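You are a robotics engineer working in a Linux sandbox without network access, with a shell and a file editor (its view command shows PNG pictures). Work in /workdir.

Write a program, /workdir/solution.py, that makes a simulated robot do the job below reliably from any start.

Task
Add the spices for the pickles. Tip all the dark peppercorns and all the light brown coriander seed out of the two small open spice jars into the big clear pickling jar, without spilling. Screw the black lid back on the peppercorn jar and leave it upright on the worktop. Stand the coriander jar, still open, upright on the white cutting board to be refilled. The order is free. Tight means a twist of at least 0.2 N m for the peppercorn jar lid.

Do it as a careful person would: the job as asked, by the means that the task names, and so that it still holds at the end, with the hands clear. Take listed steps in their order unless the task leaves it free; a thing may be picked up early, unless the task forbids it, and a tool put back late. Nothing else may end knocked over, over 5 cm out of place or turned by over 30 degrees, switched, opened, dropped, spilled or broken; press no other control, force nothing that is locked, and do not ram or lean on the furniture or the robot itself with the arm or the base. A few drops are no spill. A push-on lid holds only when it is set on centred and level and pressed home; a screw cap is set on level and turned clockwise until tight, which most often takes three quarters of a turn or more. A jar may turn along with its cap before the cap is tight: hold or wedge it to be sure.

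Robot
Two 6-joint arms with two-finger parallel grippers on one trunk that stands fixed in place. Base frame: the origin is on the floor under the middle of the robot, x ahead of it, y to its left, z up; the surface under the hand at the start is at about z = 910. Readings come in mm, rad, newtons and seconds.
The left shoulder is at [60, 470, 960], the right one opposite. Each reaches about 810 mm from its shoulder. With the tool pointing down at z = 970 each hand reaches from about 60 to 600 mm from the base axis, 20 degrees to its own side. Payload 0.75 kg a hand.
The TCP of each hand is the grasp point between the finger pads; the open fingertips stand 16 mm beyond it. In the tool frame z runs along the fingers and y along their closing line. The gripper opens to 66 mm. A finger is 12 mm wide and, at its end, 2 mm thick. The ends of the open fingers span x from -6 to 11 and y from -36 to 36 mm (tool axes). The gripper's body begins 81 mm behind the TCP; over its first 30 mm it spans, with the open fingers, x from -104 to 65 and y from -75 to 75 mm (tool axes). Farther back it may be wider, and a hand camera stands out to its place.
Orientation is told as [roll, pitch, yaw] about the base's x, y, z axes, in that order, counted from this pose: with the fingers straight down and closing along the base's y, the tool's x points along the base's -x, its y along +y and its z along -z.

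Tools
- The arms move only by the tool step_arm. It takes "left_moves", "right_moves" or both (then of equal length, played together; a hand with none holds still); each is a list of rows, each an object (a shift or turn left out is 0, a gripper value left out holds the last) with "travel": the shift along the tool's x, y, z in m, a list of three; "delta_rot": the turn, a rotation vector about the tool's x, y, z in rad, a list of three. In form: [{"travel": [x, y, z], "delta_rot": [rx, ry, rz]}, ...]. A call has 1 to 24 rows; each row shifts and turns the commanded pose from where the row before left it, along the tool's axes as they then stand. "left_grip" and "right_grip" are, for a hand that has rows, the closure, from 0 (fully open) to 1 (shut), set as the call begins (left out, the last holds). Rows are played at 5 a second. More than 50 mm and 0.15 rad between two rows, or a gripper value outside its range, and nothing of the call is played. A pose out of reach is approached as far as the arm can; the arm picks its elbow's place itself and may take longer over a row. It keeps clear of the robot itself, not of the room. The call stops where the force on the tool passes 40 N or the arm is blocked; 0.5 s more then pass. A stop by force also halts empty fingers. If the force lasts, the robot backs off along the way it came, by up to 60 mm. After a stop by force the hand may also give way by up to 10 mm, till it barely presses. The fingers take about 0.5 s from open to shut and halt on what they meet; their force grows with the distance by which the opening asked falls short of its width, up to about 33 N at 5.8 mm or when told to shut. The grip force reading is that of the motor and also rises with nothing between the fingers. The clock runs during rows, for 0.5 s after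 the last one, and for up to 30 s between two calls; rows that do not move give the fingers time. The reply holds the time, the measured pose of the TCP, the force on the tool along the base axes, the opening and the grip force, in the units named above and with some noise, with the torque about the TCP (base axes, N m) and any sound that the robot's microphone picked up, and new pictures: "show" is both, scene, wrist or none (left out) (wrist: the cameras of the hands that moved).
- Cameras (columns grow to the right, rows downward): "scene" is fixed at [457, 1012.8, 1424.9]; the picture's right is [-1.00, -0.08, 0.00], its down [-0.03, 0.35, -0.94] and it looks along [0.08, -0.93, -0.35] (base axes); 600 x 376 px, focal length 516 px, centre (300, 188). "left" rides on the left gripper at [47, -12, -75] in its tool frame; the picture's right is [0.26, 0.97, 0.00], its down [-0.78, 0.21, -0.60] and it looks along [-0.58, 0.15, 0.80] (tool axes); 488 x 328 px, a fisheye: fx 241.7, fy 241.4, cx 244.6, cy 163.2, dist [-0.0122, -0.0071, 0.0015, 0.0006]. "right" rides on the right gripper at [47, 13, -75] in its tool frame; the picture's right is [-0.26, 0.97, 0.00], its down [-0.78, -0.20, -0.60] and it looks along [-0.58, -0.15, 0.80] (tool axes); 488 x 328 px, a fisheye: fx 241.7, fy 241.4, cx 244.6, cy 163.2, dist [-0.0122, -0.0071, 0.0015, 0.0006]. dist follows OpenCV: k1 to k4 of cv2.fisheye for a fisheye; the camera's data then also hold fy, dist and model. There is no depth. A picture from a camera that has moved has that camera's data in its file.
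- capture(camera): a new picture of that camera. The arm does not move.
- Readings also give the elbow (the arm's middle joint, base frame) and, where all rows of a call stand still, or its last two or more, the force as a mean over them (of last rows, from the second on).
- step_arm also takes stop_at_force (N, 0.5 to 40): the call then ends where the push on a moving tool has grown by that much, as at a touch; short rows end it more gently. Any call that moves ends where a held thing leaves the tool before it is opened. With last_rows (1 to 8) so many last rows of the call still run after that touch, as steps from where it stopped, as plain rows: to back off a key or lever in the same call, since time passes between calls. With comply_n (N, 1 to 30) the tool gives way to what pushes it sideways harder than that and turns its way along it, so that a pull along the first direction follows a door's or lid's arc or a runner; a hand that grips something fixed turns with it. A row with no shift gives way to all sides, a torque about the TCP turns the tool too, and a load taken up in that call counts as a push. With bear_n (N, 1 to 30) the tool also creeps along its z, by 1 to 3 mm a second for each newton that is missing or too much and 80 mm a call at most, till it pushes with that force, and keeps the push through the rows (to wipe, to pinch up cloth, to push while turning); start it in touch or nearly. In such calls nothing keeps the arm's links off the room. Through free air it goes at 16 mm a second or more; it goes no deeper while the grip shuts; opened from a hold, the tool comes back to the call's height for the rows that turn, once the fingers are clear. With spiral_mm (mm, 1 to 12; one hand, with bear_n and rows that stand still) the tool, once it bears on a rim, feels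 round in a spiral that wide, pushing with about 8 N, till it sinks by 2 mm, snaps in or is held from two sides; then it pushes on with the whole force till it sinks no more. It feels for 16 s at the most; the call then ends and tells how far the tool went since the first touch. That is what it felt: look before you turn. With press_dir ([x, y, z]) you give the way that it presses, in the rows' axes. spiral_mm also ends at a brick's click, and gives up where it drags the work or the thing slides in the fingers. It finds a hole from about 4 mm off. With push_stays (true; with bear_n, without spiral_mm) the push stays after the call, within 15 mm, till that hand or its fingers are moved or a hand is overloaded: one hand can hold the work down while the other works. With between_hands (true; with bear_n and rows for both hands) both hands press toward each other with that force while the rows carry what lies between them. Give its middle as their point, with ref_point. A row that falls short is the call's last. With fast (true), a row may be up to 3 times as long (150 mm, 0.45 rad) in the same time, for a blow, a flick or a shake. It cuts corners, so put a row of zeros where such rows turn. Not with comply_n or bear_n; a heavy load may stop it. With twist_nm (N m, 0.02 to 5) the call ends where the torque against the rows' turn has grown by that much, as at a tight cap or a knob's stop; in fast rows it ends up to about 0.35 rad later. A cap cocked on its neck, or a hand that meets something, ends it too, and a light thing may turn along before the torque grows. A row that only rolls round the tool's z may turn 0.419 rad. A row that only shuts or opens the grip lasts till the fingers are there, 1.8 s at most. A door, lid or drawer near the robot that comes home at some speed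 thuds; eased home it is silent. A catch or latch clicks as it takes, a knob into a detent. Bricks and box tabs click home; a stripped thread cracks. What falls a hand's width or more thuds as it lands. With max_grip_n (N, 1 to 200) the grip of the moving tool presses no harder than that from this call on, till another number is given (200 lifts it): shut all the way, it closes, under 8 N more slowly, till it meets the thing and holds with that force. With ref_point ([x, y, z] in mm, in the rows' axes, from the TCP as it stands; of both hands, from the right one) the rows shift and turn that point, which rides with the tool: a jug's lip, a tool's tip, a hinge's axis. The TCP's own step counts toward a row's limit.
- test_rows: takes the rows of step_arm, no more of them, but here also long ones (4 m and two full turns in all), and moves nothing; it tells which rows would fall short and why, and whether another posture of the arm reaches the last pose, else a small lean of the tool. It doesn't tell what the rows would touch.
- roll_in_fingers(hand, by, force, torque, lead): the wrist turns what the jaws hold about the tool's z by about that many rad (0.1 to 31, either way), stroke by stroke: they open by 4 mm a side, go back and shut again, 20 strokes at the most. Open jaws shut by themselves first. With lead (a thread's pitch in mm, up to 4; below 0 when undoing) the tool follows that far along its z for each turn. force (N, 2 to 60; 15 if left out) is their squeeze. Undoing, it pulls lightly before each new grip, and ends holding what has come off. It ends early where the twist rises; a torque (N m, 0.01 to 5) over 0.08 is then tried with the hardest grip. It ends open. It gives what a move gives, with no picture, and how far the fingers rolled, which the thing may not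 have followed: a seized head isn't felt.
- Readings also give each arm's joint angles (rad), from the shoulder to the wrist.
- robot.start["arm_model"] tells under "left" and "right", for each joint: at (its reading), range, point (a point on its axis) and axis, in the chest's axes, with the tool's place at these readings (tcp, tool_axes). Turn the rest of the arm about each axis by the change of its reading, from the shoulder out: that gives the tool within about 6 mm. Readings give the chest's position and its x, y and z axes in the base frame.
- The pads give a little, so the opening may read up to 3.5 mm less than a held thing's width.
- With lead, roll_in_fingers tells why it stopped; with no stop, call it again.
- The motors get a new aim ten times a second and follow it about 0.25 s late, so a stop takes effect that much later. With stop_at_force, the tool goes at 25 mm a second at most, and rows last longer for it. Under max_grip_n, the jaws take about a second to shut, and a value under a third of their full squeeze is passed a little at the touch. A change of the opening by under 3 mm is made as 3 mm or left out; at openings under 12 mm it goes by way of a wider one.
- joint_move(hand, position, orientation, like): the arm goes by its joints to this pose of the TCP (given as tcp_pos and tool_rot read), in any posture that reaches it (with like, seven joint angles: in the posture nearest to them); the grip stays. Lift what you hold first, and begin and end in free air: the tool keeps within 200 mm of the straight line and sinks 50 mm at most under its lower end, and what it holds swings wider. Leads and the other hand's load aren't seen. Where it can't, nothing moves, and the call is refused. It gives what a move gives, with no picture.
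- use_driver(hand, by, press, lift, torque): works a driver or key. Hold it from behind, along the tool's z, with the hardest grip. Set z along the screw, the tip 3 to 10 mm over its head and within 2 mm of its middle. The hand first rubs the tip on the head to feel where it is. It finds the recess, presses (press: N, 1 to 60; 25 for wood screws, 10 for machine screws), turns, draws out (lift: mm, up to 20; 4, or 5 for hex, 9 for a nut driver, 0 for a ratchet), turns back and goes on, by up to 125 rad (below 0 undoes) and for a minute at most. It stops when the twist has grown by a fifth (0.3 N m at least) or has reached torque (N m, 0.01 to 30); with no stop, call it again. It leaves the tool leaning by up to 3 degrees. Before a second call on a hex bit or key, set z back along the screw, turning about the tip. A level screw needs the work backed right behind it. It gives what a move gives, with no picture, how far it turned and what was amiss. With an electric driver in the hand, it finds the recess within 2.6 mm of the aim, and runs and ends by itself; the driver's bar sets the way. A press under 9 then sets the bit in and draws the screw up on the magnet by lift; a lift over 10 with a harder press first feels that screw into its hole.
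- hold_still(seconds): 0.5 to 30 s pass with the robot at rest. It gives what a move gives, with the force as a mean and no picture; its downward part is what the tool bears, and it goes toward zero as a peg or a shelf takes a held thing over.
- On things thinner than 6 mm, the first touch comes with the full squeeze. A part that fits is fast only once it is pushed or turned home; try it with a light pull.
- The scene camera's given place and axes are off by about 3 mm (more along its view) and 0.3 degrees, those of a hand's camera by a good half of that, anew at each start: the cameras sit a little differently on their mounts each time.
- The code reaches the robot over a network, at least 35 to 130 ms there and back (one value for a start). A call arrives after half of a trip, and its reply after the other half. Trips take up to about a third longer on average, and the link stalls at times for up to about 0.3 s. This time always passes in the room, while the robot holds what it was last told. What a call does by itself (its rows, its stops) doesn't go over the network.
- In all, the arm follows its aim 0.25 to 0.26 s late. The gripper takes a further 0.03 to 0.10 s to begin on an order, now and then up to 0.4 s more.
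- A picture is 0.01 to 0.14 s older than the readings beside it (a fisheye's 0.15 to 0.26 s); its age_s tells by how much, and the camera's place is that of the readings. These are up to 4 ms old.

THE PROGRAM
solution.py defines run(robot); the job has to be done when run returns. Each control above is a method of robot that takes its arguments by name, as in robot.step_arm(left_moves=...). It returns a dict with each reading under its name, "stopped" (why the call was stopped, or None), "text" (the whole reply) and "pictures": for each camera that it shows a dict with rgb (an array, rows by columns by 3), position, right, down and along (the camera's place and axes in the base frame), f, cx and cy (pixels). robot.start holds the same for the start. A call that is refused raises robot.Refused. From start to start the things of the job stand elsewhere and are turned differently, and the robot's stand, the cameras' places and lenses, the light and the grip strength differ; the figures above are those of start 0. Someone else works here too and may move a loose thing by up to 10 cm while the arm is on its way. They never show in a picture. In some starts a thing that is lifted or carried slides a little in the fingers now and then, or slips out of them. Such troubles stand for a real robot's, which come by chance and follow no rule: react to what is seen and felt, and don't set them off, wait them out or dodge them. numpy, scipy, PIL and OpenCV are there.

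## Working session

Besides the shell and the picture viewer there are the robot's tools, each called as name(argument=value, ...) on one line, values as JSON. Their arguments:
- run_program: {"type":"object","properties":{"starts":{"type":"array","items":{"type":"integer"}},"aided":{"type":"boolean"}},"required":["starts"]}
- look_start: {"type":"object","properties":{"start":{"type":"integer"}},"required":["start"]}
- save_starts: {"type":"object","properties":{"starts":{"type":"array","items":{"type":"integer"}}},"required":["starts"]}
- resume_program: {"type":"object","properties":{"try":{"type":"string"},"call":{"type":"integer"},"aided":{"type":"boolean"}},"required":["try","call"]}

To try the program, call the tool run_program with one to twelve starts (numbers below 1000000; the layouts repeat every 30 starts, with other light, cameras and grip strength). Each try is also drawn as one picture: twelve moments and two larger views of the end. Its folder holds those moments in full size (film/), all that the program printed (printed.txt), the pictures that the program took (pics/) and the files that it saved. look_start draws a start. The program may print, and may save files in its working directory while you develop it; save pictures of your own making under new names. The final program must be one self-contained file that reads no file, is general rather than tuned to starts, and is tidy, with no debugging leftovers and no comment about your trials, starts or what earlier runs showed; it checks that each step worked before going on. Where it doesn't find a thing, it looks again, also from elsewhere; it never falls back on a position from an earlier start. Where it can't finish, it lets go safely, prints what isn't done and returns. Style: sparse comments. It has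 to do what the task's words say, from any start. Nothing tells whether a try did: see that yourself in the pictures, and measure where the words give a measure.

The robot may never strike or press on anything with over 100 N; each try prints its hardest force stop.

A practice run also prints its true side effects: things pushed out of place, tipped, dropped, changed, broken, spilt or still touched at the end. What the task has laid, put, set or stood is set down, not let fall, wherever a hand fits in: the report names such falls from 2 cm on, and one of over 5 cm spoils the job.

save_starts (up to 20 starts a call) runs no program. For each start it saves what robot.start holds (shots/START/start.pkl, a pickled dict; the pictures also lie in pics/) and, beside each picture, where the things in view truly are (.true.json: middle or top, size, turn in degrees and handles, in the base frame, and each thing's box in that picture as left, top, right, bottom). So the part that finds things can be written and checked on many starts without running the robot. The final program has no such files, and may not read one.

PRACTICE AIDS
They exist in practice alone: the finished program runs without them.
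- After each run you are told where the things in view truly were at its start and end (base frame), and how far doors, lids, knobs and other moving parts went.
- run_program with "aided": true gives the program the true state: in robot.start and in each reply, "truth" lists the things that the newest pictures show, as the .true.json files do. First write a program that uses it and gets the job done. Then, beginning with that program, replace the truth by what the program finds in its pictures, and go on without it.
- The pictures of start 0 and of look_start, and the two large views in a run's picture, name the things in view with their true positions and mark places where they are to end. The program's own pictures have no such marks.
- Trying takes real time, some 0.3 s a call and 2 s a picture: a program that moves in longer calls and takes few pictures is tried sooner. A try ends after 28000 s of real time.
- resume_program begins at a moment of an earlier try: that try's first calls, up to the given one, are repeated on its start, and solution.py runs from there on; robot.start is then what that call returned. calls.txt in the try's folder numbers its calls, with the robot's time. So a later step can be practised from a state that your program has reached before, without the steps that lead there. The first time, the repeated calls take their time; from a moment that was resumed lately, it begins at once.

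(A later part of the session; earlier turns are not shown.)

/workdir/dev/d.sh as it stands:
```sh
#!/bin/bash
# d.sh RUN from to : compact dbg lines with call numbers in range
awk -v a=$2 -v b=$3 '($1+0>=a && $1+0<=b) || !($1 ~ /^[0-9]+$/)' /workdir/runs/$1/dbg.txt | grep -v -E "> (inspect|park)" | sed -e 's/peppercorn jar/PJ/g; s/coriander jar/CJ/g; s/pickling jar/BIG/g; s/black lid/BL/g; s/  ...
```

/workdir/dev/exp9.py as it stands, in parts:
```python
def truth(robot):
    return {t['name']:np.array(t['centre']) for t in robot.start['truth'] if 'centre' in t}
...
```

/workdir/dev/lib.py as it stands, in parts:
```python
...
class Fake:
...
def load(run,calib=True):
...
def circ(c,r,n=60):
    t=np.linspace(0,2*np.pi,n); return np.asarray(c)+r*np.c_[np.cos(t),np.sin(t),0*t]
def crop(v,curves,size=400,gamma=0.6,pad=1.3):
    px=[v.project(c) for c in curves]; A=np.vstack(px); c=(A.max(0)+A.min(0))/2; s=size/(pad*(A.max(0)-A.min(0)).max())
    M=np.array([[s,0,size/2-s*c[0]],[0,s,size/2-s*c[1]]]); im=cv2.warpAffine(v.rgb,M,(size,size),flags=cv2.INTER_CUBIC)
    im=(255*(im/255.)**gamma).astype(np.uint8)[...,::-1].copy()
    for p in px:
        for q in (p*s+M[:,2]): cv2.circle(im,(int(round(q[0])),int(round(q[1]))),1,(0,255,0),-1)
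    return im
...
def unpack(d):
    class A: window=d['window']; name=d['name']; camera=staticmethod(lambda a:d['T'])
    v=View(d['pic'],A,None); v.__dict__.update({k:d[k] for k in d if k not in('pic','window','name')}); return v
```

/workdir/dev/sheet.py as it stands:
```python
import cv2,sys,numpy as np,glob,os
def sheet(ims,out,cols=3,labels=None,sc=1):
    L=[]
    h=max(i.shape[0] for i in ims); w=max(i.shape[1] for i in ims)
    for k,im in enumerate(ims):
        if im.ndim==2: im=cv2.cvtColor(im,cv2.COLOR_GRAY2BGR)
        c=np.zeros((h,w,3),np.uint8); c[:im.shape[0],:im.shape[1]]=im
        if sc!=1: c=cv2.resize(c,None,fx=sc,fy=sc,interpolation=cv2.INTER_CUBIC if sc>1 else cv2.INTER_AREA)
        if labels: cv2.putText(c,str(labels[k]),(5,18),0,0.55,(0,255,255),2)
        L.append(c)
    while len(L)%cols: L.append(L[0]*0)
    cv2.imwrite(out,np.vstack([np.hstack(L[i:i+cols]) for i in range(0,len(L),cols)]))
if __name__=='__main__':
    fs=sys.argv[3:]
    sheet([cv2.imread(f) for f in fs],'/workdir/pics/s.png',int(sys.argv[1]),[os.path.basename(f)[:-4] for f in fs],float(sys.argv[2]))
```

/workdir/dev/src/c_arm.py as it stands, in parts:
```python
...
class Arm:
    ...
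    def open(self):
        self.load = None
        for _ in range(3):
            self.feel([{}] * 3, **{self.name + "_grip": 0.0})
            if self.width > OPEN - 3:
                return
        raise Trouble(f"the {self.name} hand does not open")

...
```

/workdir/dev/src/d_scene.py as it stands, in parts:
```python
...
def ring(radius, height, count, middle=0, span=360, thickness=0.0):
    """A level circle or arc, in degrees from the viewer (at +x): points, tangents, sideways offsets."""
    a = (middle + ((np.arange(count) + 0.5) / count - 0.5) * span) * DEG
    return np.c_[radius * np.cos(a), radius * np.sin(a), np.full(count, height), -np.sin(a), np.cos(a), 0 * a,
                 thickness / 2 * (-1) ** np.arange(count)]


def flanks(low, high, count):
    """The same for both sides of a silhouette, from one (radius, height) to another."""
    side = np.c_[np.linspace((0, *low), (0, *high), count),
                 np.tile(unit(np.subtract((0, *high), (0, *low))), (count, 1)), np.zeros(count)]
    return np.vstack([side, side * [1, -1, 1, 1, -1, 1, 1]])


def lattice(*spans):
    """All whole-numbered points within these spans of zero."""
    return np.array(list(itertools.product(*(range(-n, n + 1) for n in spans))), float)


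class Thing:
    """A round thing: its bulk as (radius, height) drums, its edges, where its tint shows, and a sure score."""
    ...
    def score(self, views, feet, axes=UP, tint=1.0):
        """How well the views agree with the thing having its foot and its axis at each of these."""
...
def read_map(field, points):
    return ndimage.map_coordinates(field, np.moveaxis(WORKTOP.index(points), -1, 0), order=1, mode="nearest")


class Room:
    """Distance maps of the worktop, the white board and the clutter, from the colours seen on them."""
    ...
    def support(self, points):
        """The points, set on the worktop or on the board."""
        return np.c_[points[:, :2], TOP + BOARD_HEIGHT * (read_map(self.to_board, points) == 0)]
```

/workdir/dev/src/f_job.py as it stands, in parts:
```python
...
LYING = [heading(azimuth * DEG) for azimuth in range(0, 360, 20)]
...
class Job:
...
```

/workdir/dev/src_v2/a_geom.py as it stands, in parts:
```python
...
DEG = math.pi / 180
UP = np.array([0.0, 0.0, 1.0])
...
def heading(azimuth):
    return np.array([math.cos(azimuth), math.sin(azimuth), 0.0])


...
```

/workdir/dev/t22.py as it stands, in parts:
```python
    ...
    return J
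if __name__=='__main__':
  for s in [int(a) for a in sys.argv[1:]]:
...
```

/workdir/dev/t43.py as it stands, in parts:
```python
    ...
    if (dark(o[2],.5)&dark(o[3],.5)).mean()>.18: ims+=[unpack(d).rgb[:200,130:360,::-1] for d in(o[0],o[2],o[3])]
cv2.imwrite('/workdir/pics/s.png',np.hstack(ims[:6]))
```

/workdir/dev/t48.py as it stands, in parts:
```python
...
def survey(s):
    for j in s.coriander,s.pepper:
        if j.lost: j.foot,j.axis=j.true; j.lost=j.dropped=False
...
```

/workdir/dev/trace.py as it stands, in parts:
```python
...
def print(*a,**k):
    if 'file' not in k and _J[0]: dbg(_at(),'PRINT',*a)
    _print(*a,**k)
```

```bash
cd /workdir/dev && f(){ ./d.sh 024_start$1 $2 $3 110 | grep -v -E "settled|release" | sed 's/tilt 9.//; s/search //' | head -$4; echo; }; f 0 171 215 16; f 7 188 215 12; f 3 171 200 10; f 12 161 185 9
```

```text
171 384s CJ 18 140 0.10 [711.4 -184.] err [310.4 5.] 
171 384s CJ 18 100 0.20 [413.5 -240.7 934.] LYING err [2.8 -6.2] 
171 384s PJ 18 140 0.09 [579.4 54.6] err [163.4 -294.4] 
171 384s PJ 18 100 0.17 [408.9 304.3 934.] LYING err [2.6 0.8] 
171 384s > stand_up CJ
171 384s > take left CJ 
173 410s CJ 1 12 0.14 [417.3 304.5 934.] LYING err [2. 537.7] 
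175 414s CJ 1 12 0.11 [409.3 295.8 934.] LYING err [-6. 529.] 
178 422s CJ 1 12 0.11 [398.4 316.9 934.] LYING err [0.6 552.3] 
178 422s CJ 3 112 0.13 [414.6 254.8] err [13.6 443.8] 
178 422s CJ 3 100 0.25 [406.7 305.5 934.] LYING err [16.9 539.6] 
180 429s glance CJ [-1.8 0.8 0.] err [15.1 540.4]
184 433s glance CJ [0. 0. 0.] err [16.9 539.6]
187 437s > put left [408. 312.]
190 444s refit CJ 0.29 foot [1. 0. -2.] 0.0 err [4.6 503.9 58.7] tilt 1/90 w 45.0
196 452s glance CJ [-0.5 -0.9 0.] err [6.5 500.1]

188 456s glance CJ [4.2 -2.7 0.] err [5.2 6.3]
188 456s > stand_up PJ
188 456s > take left PJ 
191 465s PJ 1 12 0.34 [481.8 281. 934.] LYING err [-18.5 4.4] 
194 471s glance PJ REFUSED
196 475s PJ 1 12 0.38 [480.2 282.6 934.] LYING err [-20.1 6.] 
199 481s glance PJ [2.8 -0.5 0.] err [-17.3 5.5]
203 486s glance PJ REFUSED
206 492s PJ 1 12 0.36 [476.8 284.5 934.] LYING err [-18.5 3.9] 
208 496s glance PJ [2.8 1. 0.] err [-15.7 4.9]
212 501s glance PJ REFUSED
215 507s PJ 1 12 0.34 [473.2 288.5 934.] LYING err [-19.1 4.9] 

171 451s > stand_up CJ
171 451s > take right CJ 
173 456s CJ 1 12 0.17 [350. 17.9 934.] LYING err [-111.7 170.5] 
175 460s CJ 1 12 0.23 [353.6 16.6 934.] LYING err [-117.9 169.6] 
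177 466s CJ 1 12 0.19 [360.8 14. 934.] LYING err [-107.4 166.6] 
177 466s CJ 3 112 0.16 [277.3 -58.6] err [-187.7 140.4] 
177 466s CJ 3 100 0.21 [554.1 -223.9 934.] LYING err [42.6 -23.3] 
180 473s glance CJ [-3.9 -0.9 0.] err [38.7 -24.2]
185 479s glance CJ REFUSED
188 486s CJ 1 12 0.24 [559.9 -207.8 934.] LYING err [55.4 -5.5] 

161 377s CJ 18 140 0.09 [708.7 -184.] err [265.7 15.] 
161 377s CJ 18 100 0.19 [461.9 -149. 934.] LYING err [6.1 5.3] 
161 377s PJ 18 140 0.10 [317.1 273.2] err [-27.9 -4.8] 
161 377s PJ 18 100 0.22 [384.1 279.6 934.] LYING err [-7.3 -1.6] 
161 377s > stand_up CJ
161 377s > take left CJ 
163 408s CJ 1 12 0.08 [387.3 272.8 934.] LYING err [-65.4 426.4] 
165 412s CJ 1 12 0.12 [379.3 285.3 934.] LYING err [-81.1 441.2] 
167 419s CJ 1 12 0.10 [360.6 268.2 934.] LYING err [-87.3 420.9] 
```

```bash
cd /workdir/dev && cat > t49.py <<'E'
exec(open('lib.py').read())
CASES=[]
def cases(parts=('close','survey')):
  for f in sorted(glob.glob('/workdir/runs/024*/lie.pkl')):
    d=pickle.load(open(f,'rb')); J=Job(Fake(d['start'])); R=J.plan.room=Room.__new__(Room); R.__dict__=d['room']
    for t in J.things[:3]: t.foot,t.lost=d['feet'][t.name],False
    VS={k:[unpack(x) for x in d[k]] for k in parts}
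    for n,(jar,(c,_,h,full)) in enumerate(zip((J.coriander,J.pepper),d['laid'])):
        t=VS['close'][-1].truth[jar.name]; a=min((t['yaw']+90,t['yaw']-90),key=lambda a:abs((a-h+180)%360-180))
        close=[v for v in VS['close'] if v.arm.name==('right','left')[n]]
        yield d['run'][9:]+jar.name[0]+'EF'[full],J,jar,np.array(t['centre']),heading(a*DEG),close,VS
if __name__=='__main__':
  ims=[]
  for name,J,jar,c,ax,close,VS in cases(('close',)):
    for v in close[:2]:
        f=c-46.5*ax; im=crop(v,[np.array([f,f+93*ax]),circ(c,55,2)[:1],circ(c,-55,2)[:1]],size=170,gamma=0.8,pad=1.3); cv2.putText(im,name,(2,14),0,.5,(255,255,255),1); ims.append(im)
  sheet(ims,'/workdir/pics/s.png',8)
E
export OMP_NUM_THREADS=1; python3 t49.py
```

```text
(no output)
```

View /workdir/pics/s.png

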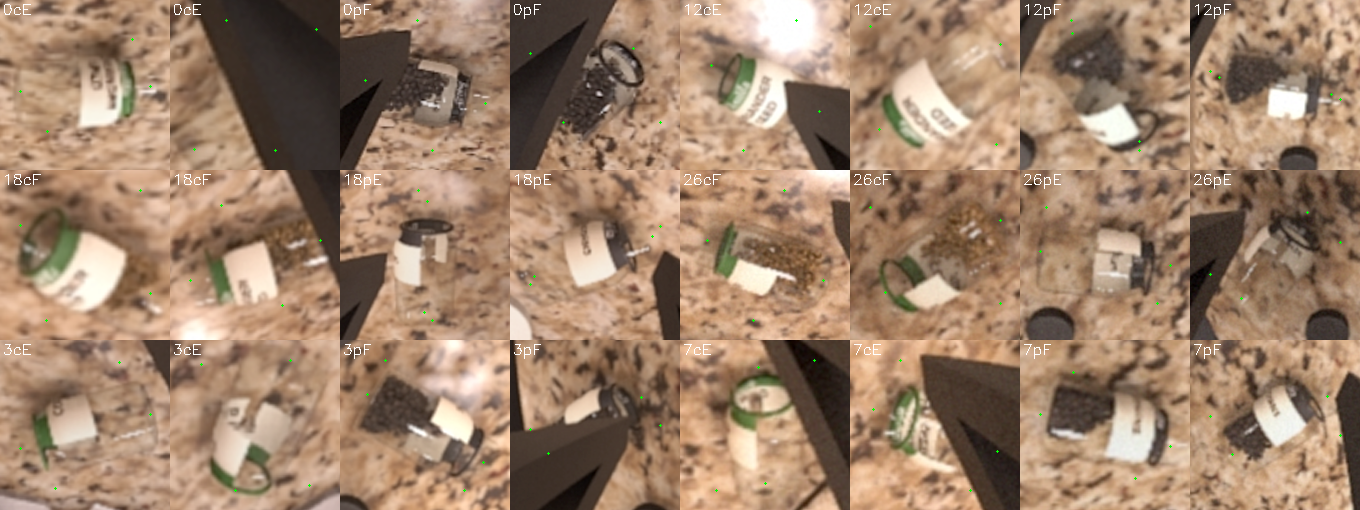

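```bash
cd /workdir/dev && cat > t50.py <<'E'
exec(open('t49.py').read().split("if __name__")[0])
def variants(jar):
    R=ring(18.6,77.7,24,thickness=2.0); T=jar.tint
    mk=lambda e,on=jar.tinted,off=jar.plain,t=T: Thing('x',[(24,93)],e,on,off,t,0)
    e2=[R,ring(24,43.5,16),ring(23,66,12),flanks((24,46),(24,63),5),flanks((23,67),(19.5,74),2)]
    label=np.array([[x,y,z] for x in(0,) for y in(-16,-8,0,8,16) for z in(49,54,59)],float)
    side=flanks((33,45),(33,65),3)
    return [jar,mk(e2),mk(e2[:1],label,side,(-.3,0,.45))]
g=lattice(37,37)*4
out=[]
for name,J,jar,c,ax,close,VS in cases(('close',)):
    P=J.plan.room.support(np.c_[g+c[:2]+[20,-20],np.zeros(len(g))])
    ok=(read_map(J.plan.room.to_edge,P)>0)&(read_map(J.plan.room.to_clutter,P)>15)
    for o in J.things[:3]: ok&=np.linalg.norm((P-o.foot)[:,:2],axis=1)>.75*(24+o.radius)
    P=P[ok]+24*UP; M=variants(jar); near=(np.linalg.norm((P-c-15*ax)[:,:2],axis=1)<13)[None]&(np.array(LYING)@ax>.85)[:,None]
    def S(m,t): return np.array([m.score(close,P-61.5*a,a,tint=t) for a in LYING])
    s=dict(old=S(M[0],1),e=S(M[1],0),et=S(M[1],1),lab=S(M[2],1)-S(M[2],0),near=near); out.append((name,s))
pickle.dump(out,open('/tmp/lie.pkl','wb'))
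E
cat > t51.py <<'E'
import pickle,numpy as np
O=pickle.load(open('/tmp/lie.pkl','rb'))
print(' '*10,*['%9s'%n for n,_ in O])
for nm,f in dict(old=lambda s:s['old'],e=lambda s:s['e'],et=lambda s:s['et'],etl=lambda s:s['et']+s['lab'],el=lambda s:s['e']+s['lab'],half=lambda s:(s['e']+s['et'])/2+s['lab']).items():
    print('%10s'%nm,*['%.2f/%.2f'%(f(s)[s['near']].max(),f(s)[~s['near']].max()) for _,s in O])
E
export OMP_NUM_THREADS=1; time python3 t50.py; python3 t51.py
```

```text
                 0cE       0pF      12cE      12pF      18cF      18pE      26cF      26pE       3cE       3pF       7cE       7pF
       old 0.26/0.20 0.31/0.25 0.24/0.22 0.17/0.26 0.31/0.26 0.18/0.23 0.23/0.21 0.22/0.24 0.28/0.25 0.18/0.18 0.19/0.21 0.18/0.21
         e 0.15/0.11 0.20/0.12 0.12/0.11 0.10/0.10 0.16/0.12 0.06/0.11 0.12/0.10 0.14/0.14 0.11/0.10 0.11/0.10 0.14/0.11 0.13/0.11
        et 0.26/0.18 0.27/0.17 0.24/0.19 0.15/0.22 0.29/0.21 0.15/0.19 0.21/0.20 0.22/0.21 0.24/0.21 0.14/0.17 0.19/0.18 0.17/0.21
       etl 0.36/0.24 0.30/0.21 0.33/0.25 0.23/0.26 0.37/0.30 0.24/0.24 0.28/0.25 0.29/0.20 0.32/0.25 0.17/0.18 0.22/0.23 0.27/0.27
        el 0.25/0.22 0.23/0.16 0.21/0.19 0.20/0.21 0.24/0.20 0.14/0.17 0.18/0.18 0.21/0.17 0.19/0.17 0.12/0.16 0.17/0.16 0.22/0.23
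      half 0.30/0.23 0.27/0.16 0.27/0.20 0.22/0.23 0.31/0.23 0.18/0.21 0.23/0.20 0.25/0.17 0.25/0.19 0.14/0.17 0.20/0.18 0.25/0.23
real	2m9.155s
user	1m49.426s
sys	0m6.144s
```

```bash
cd /workdir/dev
sed -e "s/in cases(('close',)):/in cases():/" -e "s/m.score(close,/m.score(VS['survey'],/" -e "s/old=S(M\[0\],1),e=S(M\[1\],0),/e=S(M[1],0),/" -e "s/lattice(37,37)\*4/lattice(30,30)*4/" -e "s#/tmp/lie.pkl#/tmp/lie%s.pkl'%sys.argv[1]+'#" -e "s/^    P=J.plan.room.support/    if (name[-2]=='c')!=(sys.argv[1]=='c'): continue\n&/" t50.py > t52.py; export OMP_NUM_THREADS=1; (timeout 570 python3 t52.py c & timeout 570 python3 t52.py p; wait); sed -e "s#O=pickle.load(open('/tmp/lie.pkl','rb'))#O=sum([pickle.load(open('/tmp/lie%s.pkl'%k,'rb')) for k in 'cp'],[])#" -e "s/old=lambda s:s\['old'\],//" t51.py > t53.py; python3 t53.py
```

```text
                 0cE      12cE      18cF      26cF       3cE       7cE       0pF      12pF      18pE      26pE       3pF       7pF
         e 0.10/0.09 0.11/0.08 0.10/0.08 0.06/0.06 0.07/0.06 0.09/0.06 0.09/0.06 0.08/0.09 0.08/0.07 0.10/0.07 0.08/0.08 0.09/0.09
        et 0.18/0.15 0.17/0.10 0.16/0.12 0.13/0.10 0.14/0.12 0.19/0.14 0.13/0.12 0.12/0.14 0.13/0.12 0.15/0.12 0.12/0.13 0.12/0.13
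       etl 0.24/0.20 0.22/0.15 0.21/0.18 0.18/0.14 0.19/0.12 0.23/0.18 0.13/0.10 0.19/0.18 0.20/0.14 0.20/0.12 0.15/0.16 0.17/0.19
        el 0.17/0.16 0.16/0.13 0.14/0.14 0.11/0.09 0.12/0.09 0.13/0.10 0.09/0.06 0.15/0.13 0.14/0.13 0.15/0.11 0.11/0.11 0.14/0.13
      half 0.20/0.17 0.19/0.14 0.17/0.16 0.15/0.11 0.15/0.10 0.18/0.13 0.11/0.08 0.17/0.15 0.17/0.13 0.17/0.11 0.13/0.14 0.15/0.16
```

```bash
cd /workdir && ls && ls dev dev/src && wc -l dev/src/* && cat dev/build.sh && cat dev/src/a_geom.py dev/src/b_view.py
```

```text
__pycache__
dev
mont.py
pics
runs
shots
solution.py
start0
tab.py
dev:
build.sh
cal.pkl
capsum.py
d.sh
devwrap.py
e_job_old.py
ed.py
exp1.py
exp10.py
exp2.py
exp3.py
exp4.py
exp5.py
exp6.py
exp7.py
exp8.py
exp9.py
holderviews.pkl
kin.py
lay.py
lib.py
mklie.py
mkpour.py
mkregrip.py
mkseat.py
mode_cap.py
mode_lie.py
replay.py
room.pkl
sheet.py
show.py
slips.py
src
src_v1
src_v2
t1.py
t10.py
t11.py
t12.py
t13.py
t14.py
t15.py
t16.py
t17.py
t18.py
t19.py
t2.py
t20.py
t21.py
t22.py
t23.py
t24.py
t25.py
t26.py
t27.py
t28.py
t29.py
t3.py
t30.py
t31.py
t32.py
t33.py
t34.py
t35.py
t36.py
t37.py
t38.py
t39.py
t4.py
t40.py
t41.py
t42.py
t43.py
t44.py
t45.py
t46.py
t47.py
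t48.py
t49.py
t5.py
t50.py
t51.py
t52.py
t53.py
t6.py
t7.py
t8.py
t9.py
trace.py
v.pkl
vis0.py
yaw.py

dev/src:
a_geom.py
b_view.py
c_arm.py
d_scene.py
e_plan.py
f_job.py
  141 dev/src/a_geom.py
  224 dev/src/b_view.py
  177 dev/src/c_arm.py
  198 dev/src/d_scene.py
  196 dev/src/e_plan.py
  584 dev/src/f_job.py
 1520 total
#!/bin/bash
cd /workdir/dev
cat src/[a-y]_*.py $1 devwrap.py > ../solution.py && python3 -m py_compile ../solution.py
"""Tip two spice jars into the pickling jar, cap the peppercorn jar, stand the other on the board.

Lengths are in mm. The arms are first calibrated on the worktop's own pattern; all later places are
in that corrected frame.
"""
import functools
import itertools
import math

import cv2
import numpy as np
from scipy import ndimage, optimize
from scipy.spatial.transform import Rotation

DEG = math.pi / 180
UP = np.array([0.0, 0.0, 1.0])
FINGERS_DOWN = np.diag([-1.0, 1.0, -1.0])
TOP = 910.0


class Trouble(Exception):
    """A step cannot be done or did not work."""


# ---------------------------------------------------------------- geometry

def unit(v):
    v = np.asarray(v, float)
    return v / np.linalg.norm(v, axis=-1, keepdims=True)


def rot(v):
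    return cv2.Rodrigues(np.array(v, float))[0]


def rotvec(R):
    return Rotation.from_matrix(R).as_rotvec()


def pose(R, p):
    T = np.eye(4)
    T[:3, :3] = R
    T[:3, 3] = p
    return T


def inv(T):
    return pose(T[:3, :3].T, -T[:3, :3].T @ T[:3, 3])


def apply(T, points):
    return np.asarray(points, float) @ T[:3, :3].T + T[:3, 3]


def shifted(T, d):
    return pose(T[:3, :3], T[:3, 3] + d)


def nudged(T, d):
    return pose(rot(d[3:]) @ T[:3, :3], T[:3, 3] + d[:3])


def difference(A, B):
    """The shift and turn that `nudged` needs to bring B to A."""
    return np.r_[A[:3, 3] - B[:3, 3], rotvec(A[:3, :3] @ B[:3, :3].T)]


def at(xy, height):
    return np.array([xy[0], xy[1], TOP + height])


def heading(azimuth):
    return np.array([math.cos(azimuth), math.sin(azimuth), 0.0])


def tool_frame(azimuth, dip, roll=0.0):
    """Fingers toward `azimuth` and `dip` below level; at roll 0 the hand camera is underneath."""
    return rot(UP * azimuth) @ rot([0, dip + math.pi / 2, 0]) @ rot(UP * roll)


def line(A, B, step=20.0, turn=0.1):
    """Poses from A (left out) straight to B."""
    d = difference(B, A)
    n = max(1, math.ceil(np.linalg.norm(d[:3]) / step), math.ceil(np.linalg.norm(d[3:]) / turn))
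    return [nudged(A, d * k / n) for k in range(1, n + 1)]


def about_y(a):
    c, s = math.cos(a), math.sin(a)
    return np.array([[c, 0, s], [0, 1, 0], [-s, 0, c]])


def about_z(a):
    c, s = math.cos(a), math.sin(a)
    return np.array([[c, -s, 0], [s, c, 0], [0, 0, 1]])


class Chain:
    """An elbow-up arm with a spherical wrist.

    Angles: heading, upper arm from the vertical, elbow, forearm roll, wrist bend, tool roll.
    """

    def __init__(self, model, chest):
        joints = [k for k, axis in enumerate(model["axis"]) if np.linalg.norm(axis) > 0.5]
        points = np.array(model["point"])[joints] + chest
        tcp = np.array(model["tcp"]) + chest
        self.shoulder = points[1]
        self.upper, self.fore, self.tool = np.linalg.norm(
            np.diff([points[1], points[2], points[4], tcp], axis=0), axis=1)
        u, _, vt = np.linalg.svd(np.array(model["tool_axes"]).T)
        self.home = self.inverse(pose(u @ vt, tcp))
        turns = np.array([rotvec(self.forward(self.home + 0.1 * step)[:3, :3] @ (u @ vt).T)
                          for step in np.eye(6)])
        sign = np.sign(np.sum(turns * np.array(model["axis"])[joints], axis=1))
        travel = np.array(model["range"])[joints] - np.array(model["at"])[joints][:, None]
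        self.low, self.high = np.sort(self.home[:, None] + sign[:, None] * travel, axis=1).T

    def links(self, a):
        """Elbow, wrist and tool pose."""
        plane = about_z(a[0])
        elbow = self.shoulder + self.upper * (plane @ about_y(a[1]))[:, 2]
        forearm = plane @ about_y(a[1] + a[2])
        wrist = elbow + self.fore * forearm[:, 2]
        R = forearm @ about_z(a[3]) @ about_y(a[4]) @ about_z(a[5])
        return elbow, wrist, pose(R, wrist + self.tool * R[:, 2])

    def forward(self, a):
        return self.links(a)[2]

    def inverse(self, T):
        """Angles with the wrist bent forward; out of reach, the elbow comes back straight."""
        x, y, z = T[:3, 3] - self.tool * T[:3, 2] - self.shoulder
        out = math.hypot(x, y)
        cosine = (out ** 2 + z ** 2 - self.upper ** 2 - self.fore ** 2) / (2 * self.upper * self.fore)
        elbow = math.acos(max(-1.0, min(1.0, cosine)))
        lean = math.atan2(out, z) - math.atan2(self.fore * math.sin(elbow),
                                               self.upper + self.fore * math.cos(elbow))
        W = (about_z(math.atan2(y, x)) @ about_y(lean + elbow)).T @ T[:3, :3]
        return np.array([math.atan2(y, x), lean, elbow, math.atan2(W[1, 2], W[0, 2]),
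                         math.acos(max(-1.0, min(1.0, W[2, 2]))), math.atan2(W[2, 1], -W[2, 0])])


# ---------------------------------------------------------------- pictures

class View:
    """A hand camera's picture, with the camera's best known pose T."""

    def __init__(self, picture, arm, angles):
        self.arm, self.angles = arm, angles
        self.T = arm.camera(angles)
        self.rgb = np.ascontiguousarray(picture["rgb"][..., :3])
        self.gray = cv2.cvtColor(self.rgb, cv2.COLOR_RGB2GRAY).astype(np.float32)
        self.focal = np.array([picture["f"], picture.get("fy", picture["f"])])
        self.centre = np.array([picture["cx"], picture["cy"]])
        self.dist = np.array(picture.get("dist", np.zeros(4)))
        self.colour = blur(np.log(self.rgb + 15.0), 0.7)
        self.edges = functools.cache(lambda scale: edge_field(self.colour, scale))

    def stretch(self, angle):
        k, square = self.dist, angle * angle
        return 1 + square * (k[0] + square * (k[1] + square * (k[2] + square * k[3])))

    def local(self, points):
        return (points - self.T[:3, 3]) @ self.T[:3, :3]

    def project(self, points):
        p = self.local(points)
        off = np.hypot(p[..., 0], p[..., 1]) + 1e-9
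        angle = np.arctan2(off, p[..., 2])
        scale = angle * self.stretch(np.minimum(angle, 1.3)) / off
        return p[..., :2] * scale[..., None] * self.focal + self.centre

    def rays(self, pixels):
        """Directions in the base frame."""
        m = (pixels - self.centre) / self.focal
        off = np.linalg.norm(m, axis=-1) + 1e-9
        angle = off
        for _ in range(4):
            angle = off / self.stretch(angle)
        return np.concatenate([m * (np.sin(angle) / off)[..., None], np.cos(angle)[..., None]],
                              -1) @ self.T[:3, :3].T

    def sample(self, image, points):
        """The image's values at a 2-D array of points, and which of them the fingers leave in view."""
        pixels = self.project(points).astype(np.float32)
        return (cv2.remap(image, pixels, None, cv2.INTER_LINEAR),
                cv2.remap(self.arm.window, pixels, None, cv2.INTER_NEAREST) > 0)


class Grid:
    """Square cells on a level plane; rows run along x."""

    def __init__(self, low, high, cell):
        self.low, self.cell = np.array(low, float), cell
        self.xy = np.dstack(np.meshgrid(np.arange(low[0], high[0], cell),
                                        np.arange(low[1], high[1], cell), indexing="ij"))
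        self.shape = self.xy.shape[:2]

    def points(self, height=0.0):
        return np.dstack([self.xy, np.full(self.shape, TOP + height)])

    def place(self, index):
        return self.low + self.cell * np.asarray(index, float)

    def index(self, xy):
        return (np.asarray(xy)[..., :2] - self.low) / self.cell

    def flatten(self, view, image, height=0.0):
        """The image as seen from straight above, and where that is to be trusted."""
        points = self.points(height)
        values, seen = view.sample(image, points)
        return values, seen & (unit(view.T[:3, 3] - points)[..., 2] > 0.4)


WORKTOP = Grid((200, -760), (900, 640), 2.0)


def blur(image, sigma):
    return cv2.GaussianBlur(np.asarray(image, np.float32), (0, 0), sigma)


def local_mean(image, seen, sigma):
    return blur(image * seen, sigma) / (blur(seen, sigma) + 1e-4)


def disc(radius):
    return cv2.getStructuringElement(cv2.MORPH_ELLIPSE, (2 * int(radius) + 1,) * 2)


def shrunk(mask, radius):
    return cv2.erode(mask.astype(np.uint8), disc(radius), borderValue=0) > 0


def grown(mask, radius):
    return cv2.dilate(mask.astype(np.uint8), disc(radius)) > 0


def edge_field(colour, scale):
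    """At each pixel the edge's direction, with its angle doubled, as long as the edge stands out."""
    if scale > 1:
        colour = blur(colour, math.sqrt(scale ** 2 - 1))
    gx, gy = cv2.Sobel(colour, -1, 1, 0) * scale / 8, cv2.Sobel(colour, -1, 0, 1) * scale / 8
    xx, xy, yy = (blur(product.mean(axis=2), 0.6 * scale) for product in (gx * gx, gx * gy, gy * gy))
    field = np.dstack([yy - xx, -2 * xy]) / (xx + yy + 0.05 ** 2 + 0.5 * blur(xx + yy, 4 * scale))[..., None]
    return field - 0.7 * blur(field, 5 * scale)


def pattern(gray, seen):
    """The fine pattern of a flattened picture, whatever its brightness."""
    log = np.log(gray + 10)
    return (local_mean(log, seen, 0.7) - local_mean(log, seen, 6)) * seen


def finger_window(views):
    """Pixels that the open fingers and the lens hood leave free: the others are dark in every view."""
    bright = np.percentile([blur(v.gray, 1) / np.percentile(v.gray, 80) for v in views], 85, axis=0)
    dark = grown(shrunk(bright < 0.42, 3), 3).astype(np.uint8)
    for outline in cv2.findContours(dark, cv2.RETR_EXTERNAL, cv2.CHAIN_APPROX_SIMPLE)[0]:
        if cv2.boundingRect(outline)[2] < dark.shape[1] / 2:
            cv2.fillConvexPoly(dark, cv2.convexHull(outline), 1)
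    return shrunk(dark == 0, 3).astype(np.uint8)


# ---------------------------------------------------------------- calibration

ERROR_SPREAD = np.r_[np.array([2, 1, 1, 5, 2, 4]) * DEG,        # joint zeros
                     5, 5, 12, np.array([0.5, 0.5, 0.1]) * DEG,  # place of the arm's foot
                     2, 2, 2, np.full(3, 0.25 * DEG)]            # camera on its mount
VIEW_SPREAD = np.repeat([0.6, 0.1 * DEG], 3)


def worktop_features(view):
    gray, seen = WORKTOP.flatten(view, view.gray)
    image = np.clip(128 + 250 * pattern(gray, seen), 0, 255).astype(np.uint8)
    finder = cv2.SIFT_create(1200, contrastThreshold=0.03, sigma=1.2, enable_precise_upscale=True)
    keys, looks = finder.detectAndCompute(image, shrunk(seen, 4).astype(np.uint8))
    return WORKTOP.place(np.reshape([key.pt[::-1] for key in keys], (-1, 2))), looks


def shared_points(views, reach):
    """For each two views, the rays along which both see the same specks of the worktop."""
    features = [worktop_features(view) for view in views]
    pairs = []
    for i, j in itertools.combinations(range(len(views)), 2):
        (a, looks_a), (b, looks_b) = features[i], features[j]
        if min(len(a), len(b)) < 20:
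            continue
        near = (np.linalg.norm(a[:, None] - b[None], axis=2) < reach).astype(np.uint8)
        found = [m[0] for m in cv2.BFMatcher().knnMatch(looks_a, looks_b, 2, mask=near)
                 if m and m[0].distance < min(280, 0.8 * m[-1].distance if len(m) > 1 else 280)]
        if len(found) < 15:
            continue
        a, b = a[[m.queryIdx for m in found]], b[[m.trainIdx for m in found]]
        good = cv2.findHomography(a, b, cv2.RANSAC, 2.5)[1].ravel() > 0
        if good.sum() >= 15:
            rays = [unit(views[k].local(np.c_[xy[good], np.full(good.sum(), TOP)]))
                    for k, xy in ((i, a), (j, b))]
            pairs.append((i, j, *rays))
    return pairs


def on_worktop(camera, rays):
    d = rays @ camera[:3, :3].T
    return camera[:3, 3] + d * ((TOP - camera[2, 3]) / d[:, 2])[:, None]


def mismatch(A, B, rays_a, rays_b):
    """How far, in about pixels, camera B's rays miss where camera A's rays meet the worktop."""
    return 240 * (unit((on_worktop(A, rays_a) - B[:3, 3]) @ B[:3, :3]) - rays_b)


def adjust(arms, views, pairs, slacks):
    """Fit the arms' errors and the views' poses so that the shared points agree."""
    first = 6 * len(views)
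    size = len(ERROR_SPREAD)
    steps = np.diag(VIEW_SPREAD / 100)
    for slack in slacks:
        H = np.zeros((first + size * len(arms),) * 2)
        g = np.zeros(len(H))

        def add(columns, J, residual, weight=1.0):
            H[np.ix_(columns, columns)] += (J.T * weight) @ J
            g[columns] += (J.T * weight) @ residual

        own = {arm: first + size * k + np.arange(size) for k, arm in enumerate(arms)}
        for arm in arms:
            add(own[arm], np.diag(1 / ERROR_SPREAD), arm.error / ERROR_SPREAD)
        for k, view in enumerate(views):
            model = view.arm.camera(view.angles)
            J = np.transpose([difference(view.arm.camera(view.angles, view.arm.error + step), model)
                              for step in np.diag(ERROR_SPREAD / 100)]) / (ERROR_SPREAD / 100)
            add(np.r_[6 * k:6 * k + 6, own[view.arm]], np.c_[np.eye(6), -J] / VIEW_SPREAD[:, None],
                difference(view.T, model) / VIEW_SPREAD)
        misses = []
        for i, j, a, b in pairs:
            A, B = views[i].T, views[j].T
            miss = mismatch(A, B, a, b)
            moved = ([mismatch(nudged(A, step), B, a, b) for step in steps]
                     + [mismatch(A, nudged(B, step), a, b) for step in steps])
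            J = (np.array(moved) - miss).reshape(12, -1).T / np.tile(VIEW_SPREAD / 100, 2)
            misses.append(np.linalg.norm(miss, axis=1))
            add(np.r_[6 * i:6 * i + 6, 6 * j:6 * j + 6], J, miss.ravel(),
                np.repeat(1 / (1 + (misses[-1] / slack) ** 2), 3))
        change = -np.linalg.solve(H, g)
        for k, view in enumerate(views):
            view.T = nudged(view.T, change[6 * k:6 * k + 6])
        for arm in arms:
            arm.error = arm.error + change[own[arm]]
    return float(np.median(np.concatenate(misses)))


def calibrate(arms, views):
    """Fit the arms' errors; returns the specks that were seen to lie in the worktop's plane."""
    for arm in arms:
        arm.window = finger_window([view for view in views if view.arm is arm])
    for reach, slacks in ((200, (50, 20, 5, 2, 1)), (12, (2, 1, 0.5, 0.5))):
        pairs = shared_points(views, reach)
        if len(pairs) < len(views):
            raise Trouble("the worktop's pattern is not seen well enough to calibrate the arms")
        miss = adjust(arms, views, pairs, slacks)
    if miss > 1:
        raise Trouble("the pictures of the worktop do not agree")
    return np.vstack([on_worktop(views[i].T, a)[np.linalg.norm(mismatch(views[i].T, views[j].T, a, b), axis=1) < 1]
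                      for i, j, a, b in pairs])
```

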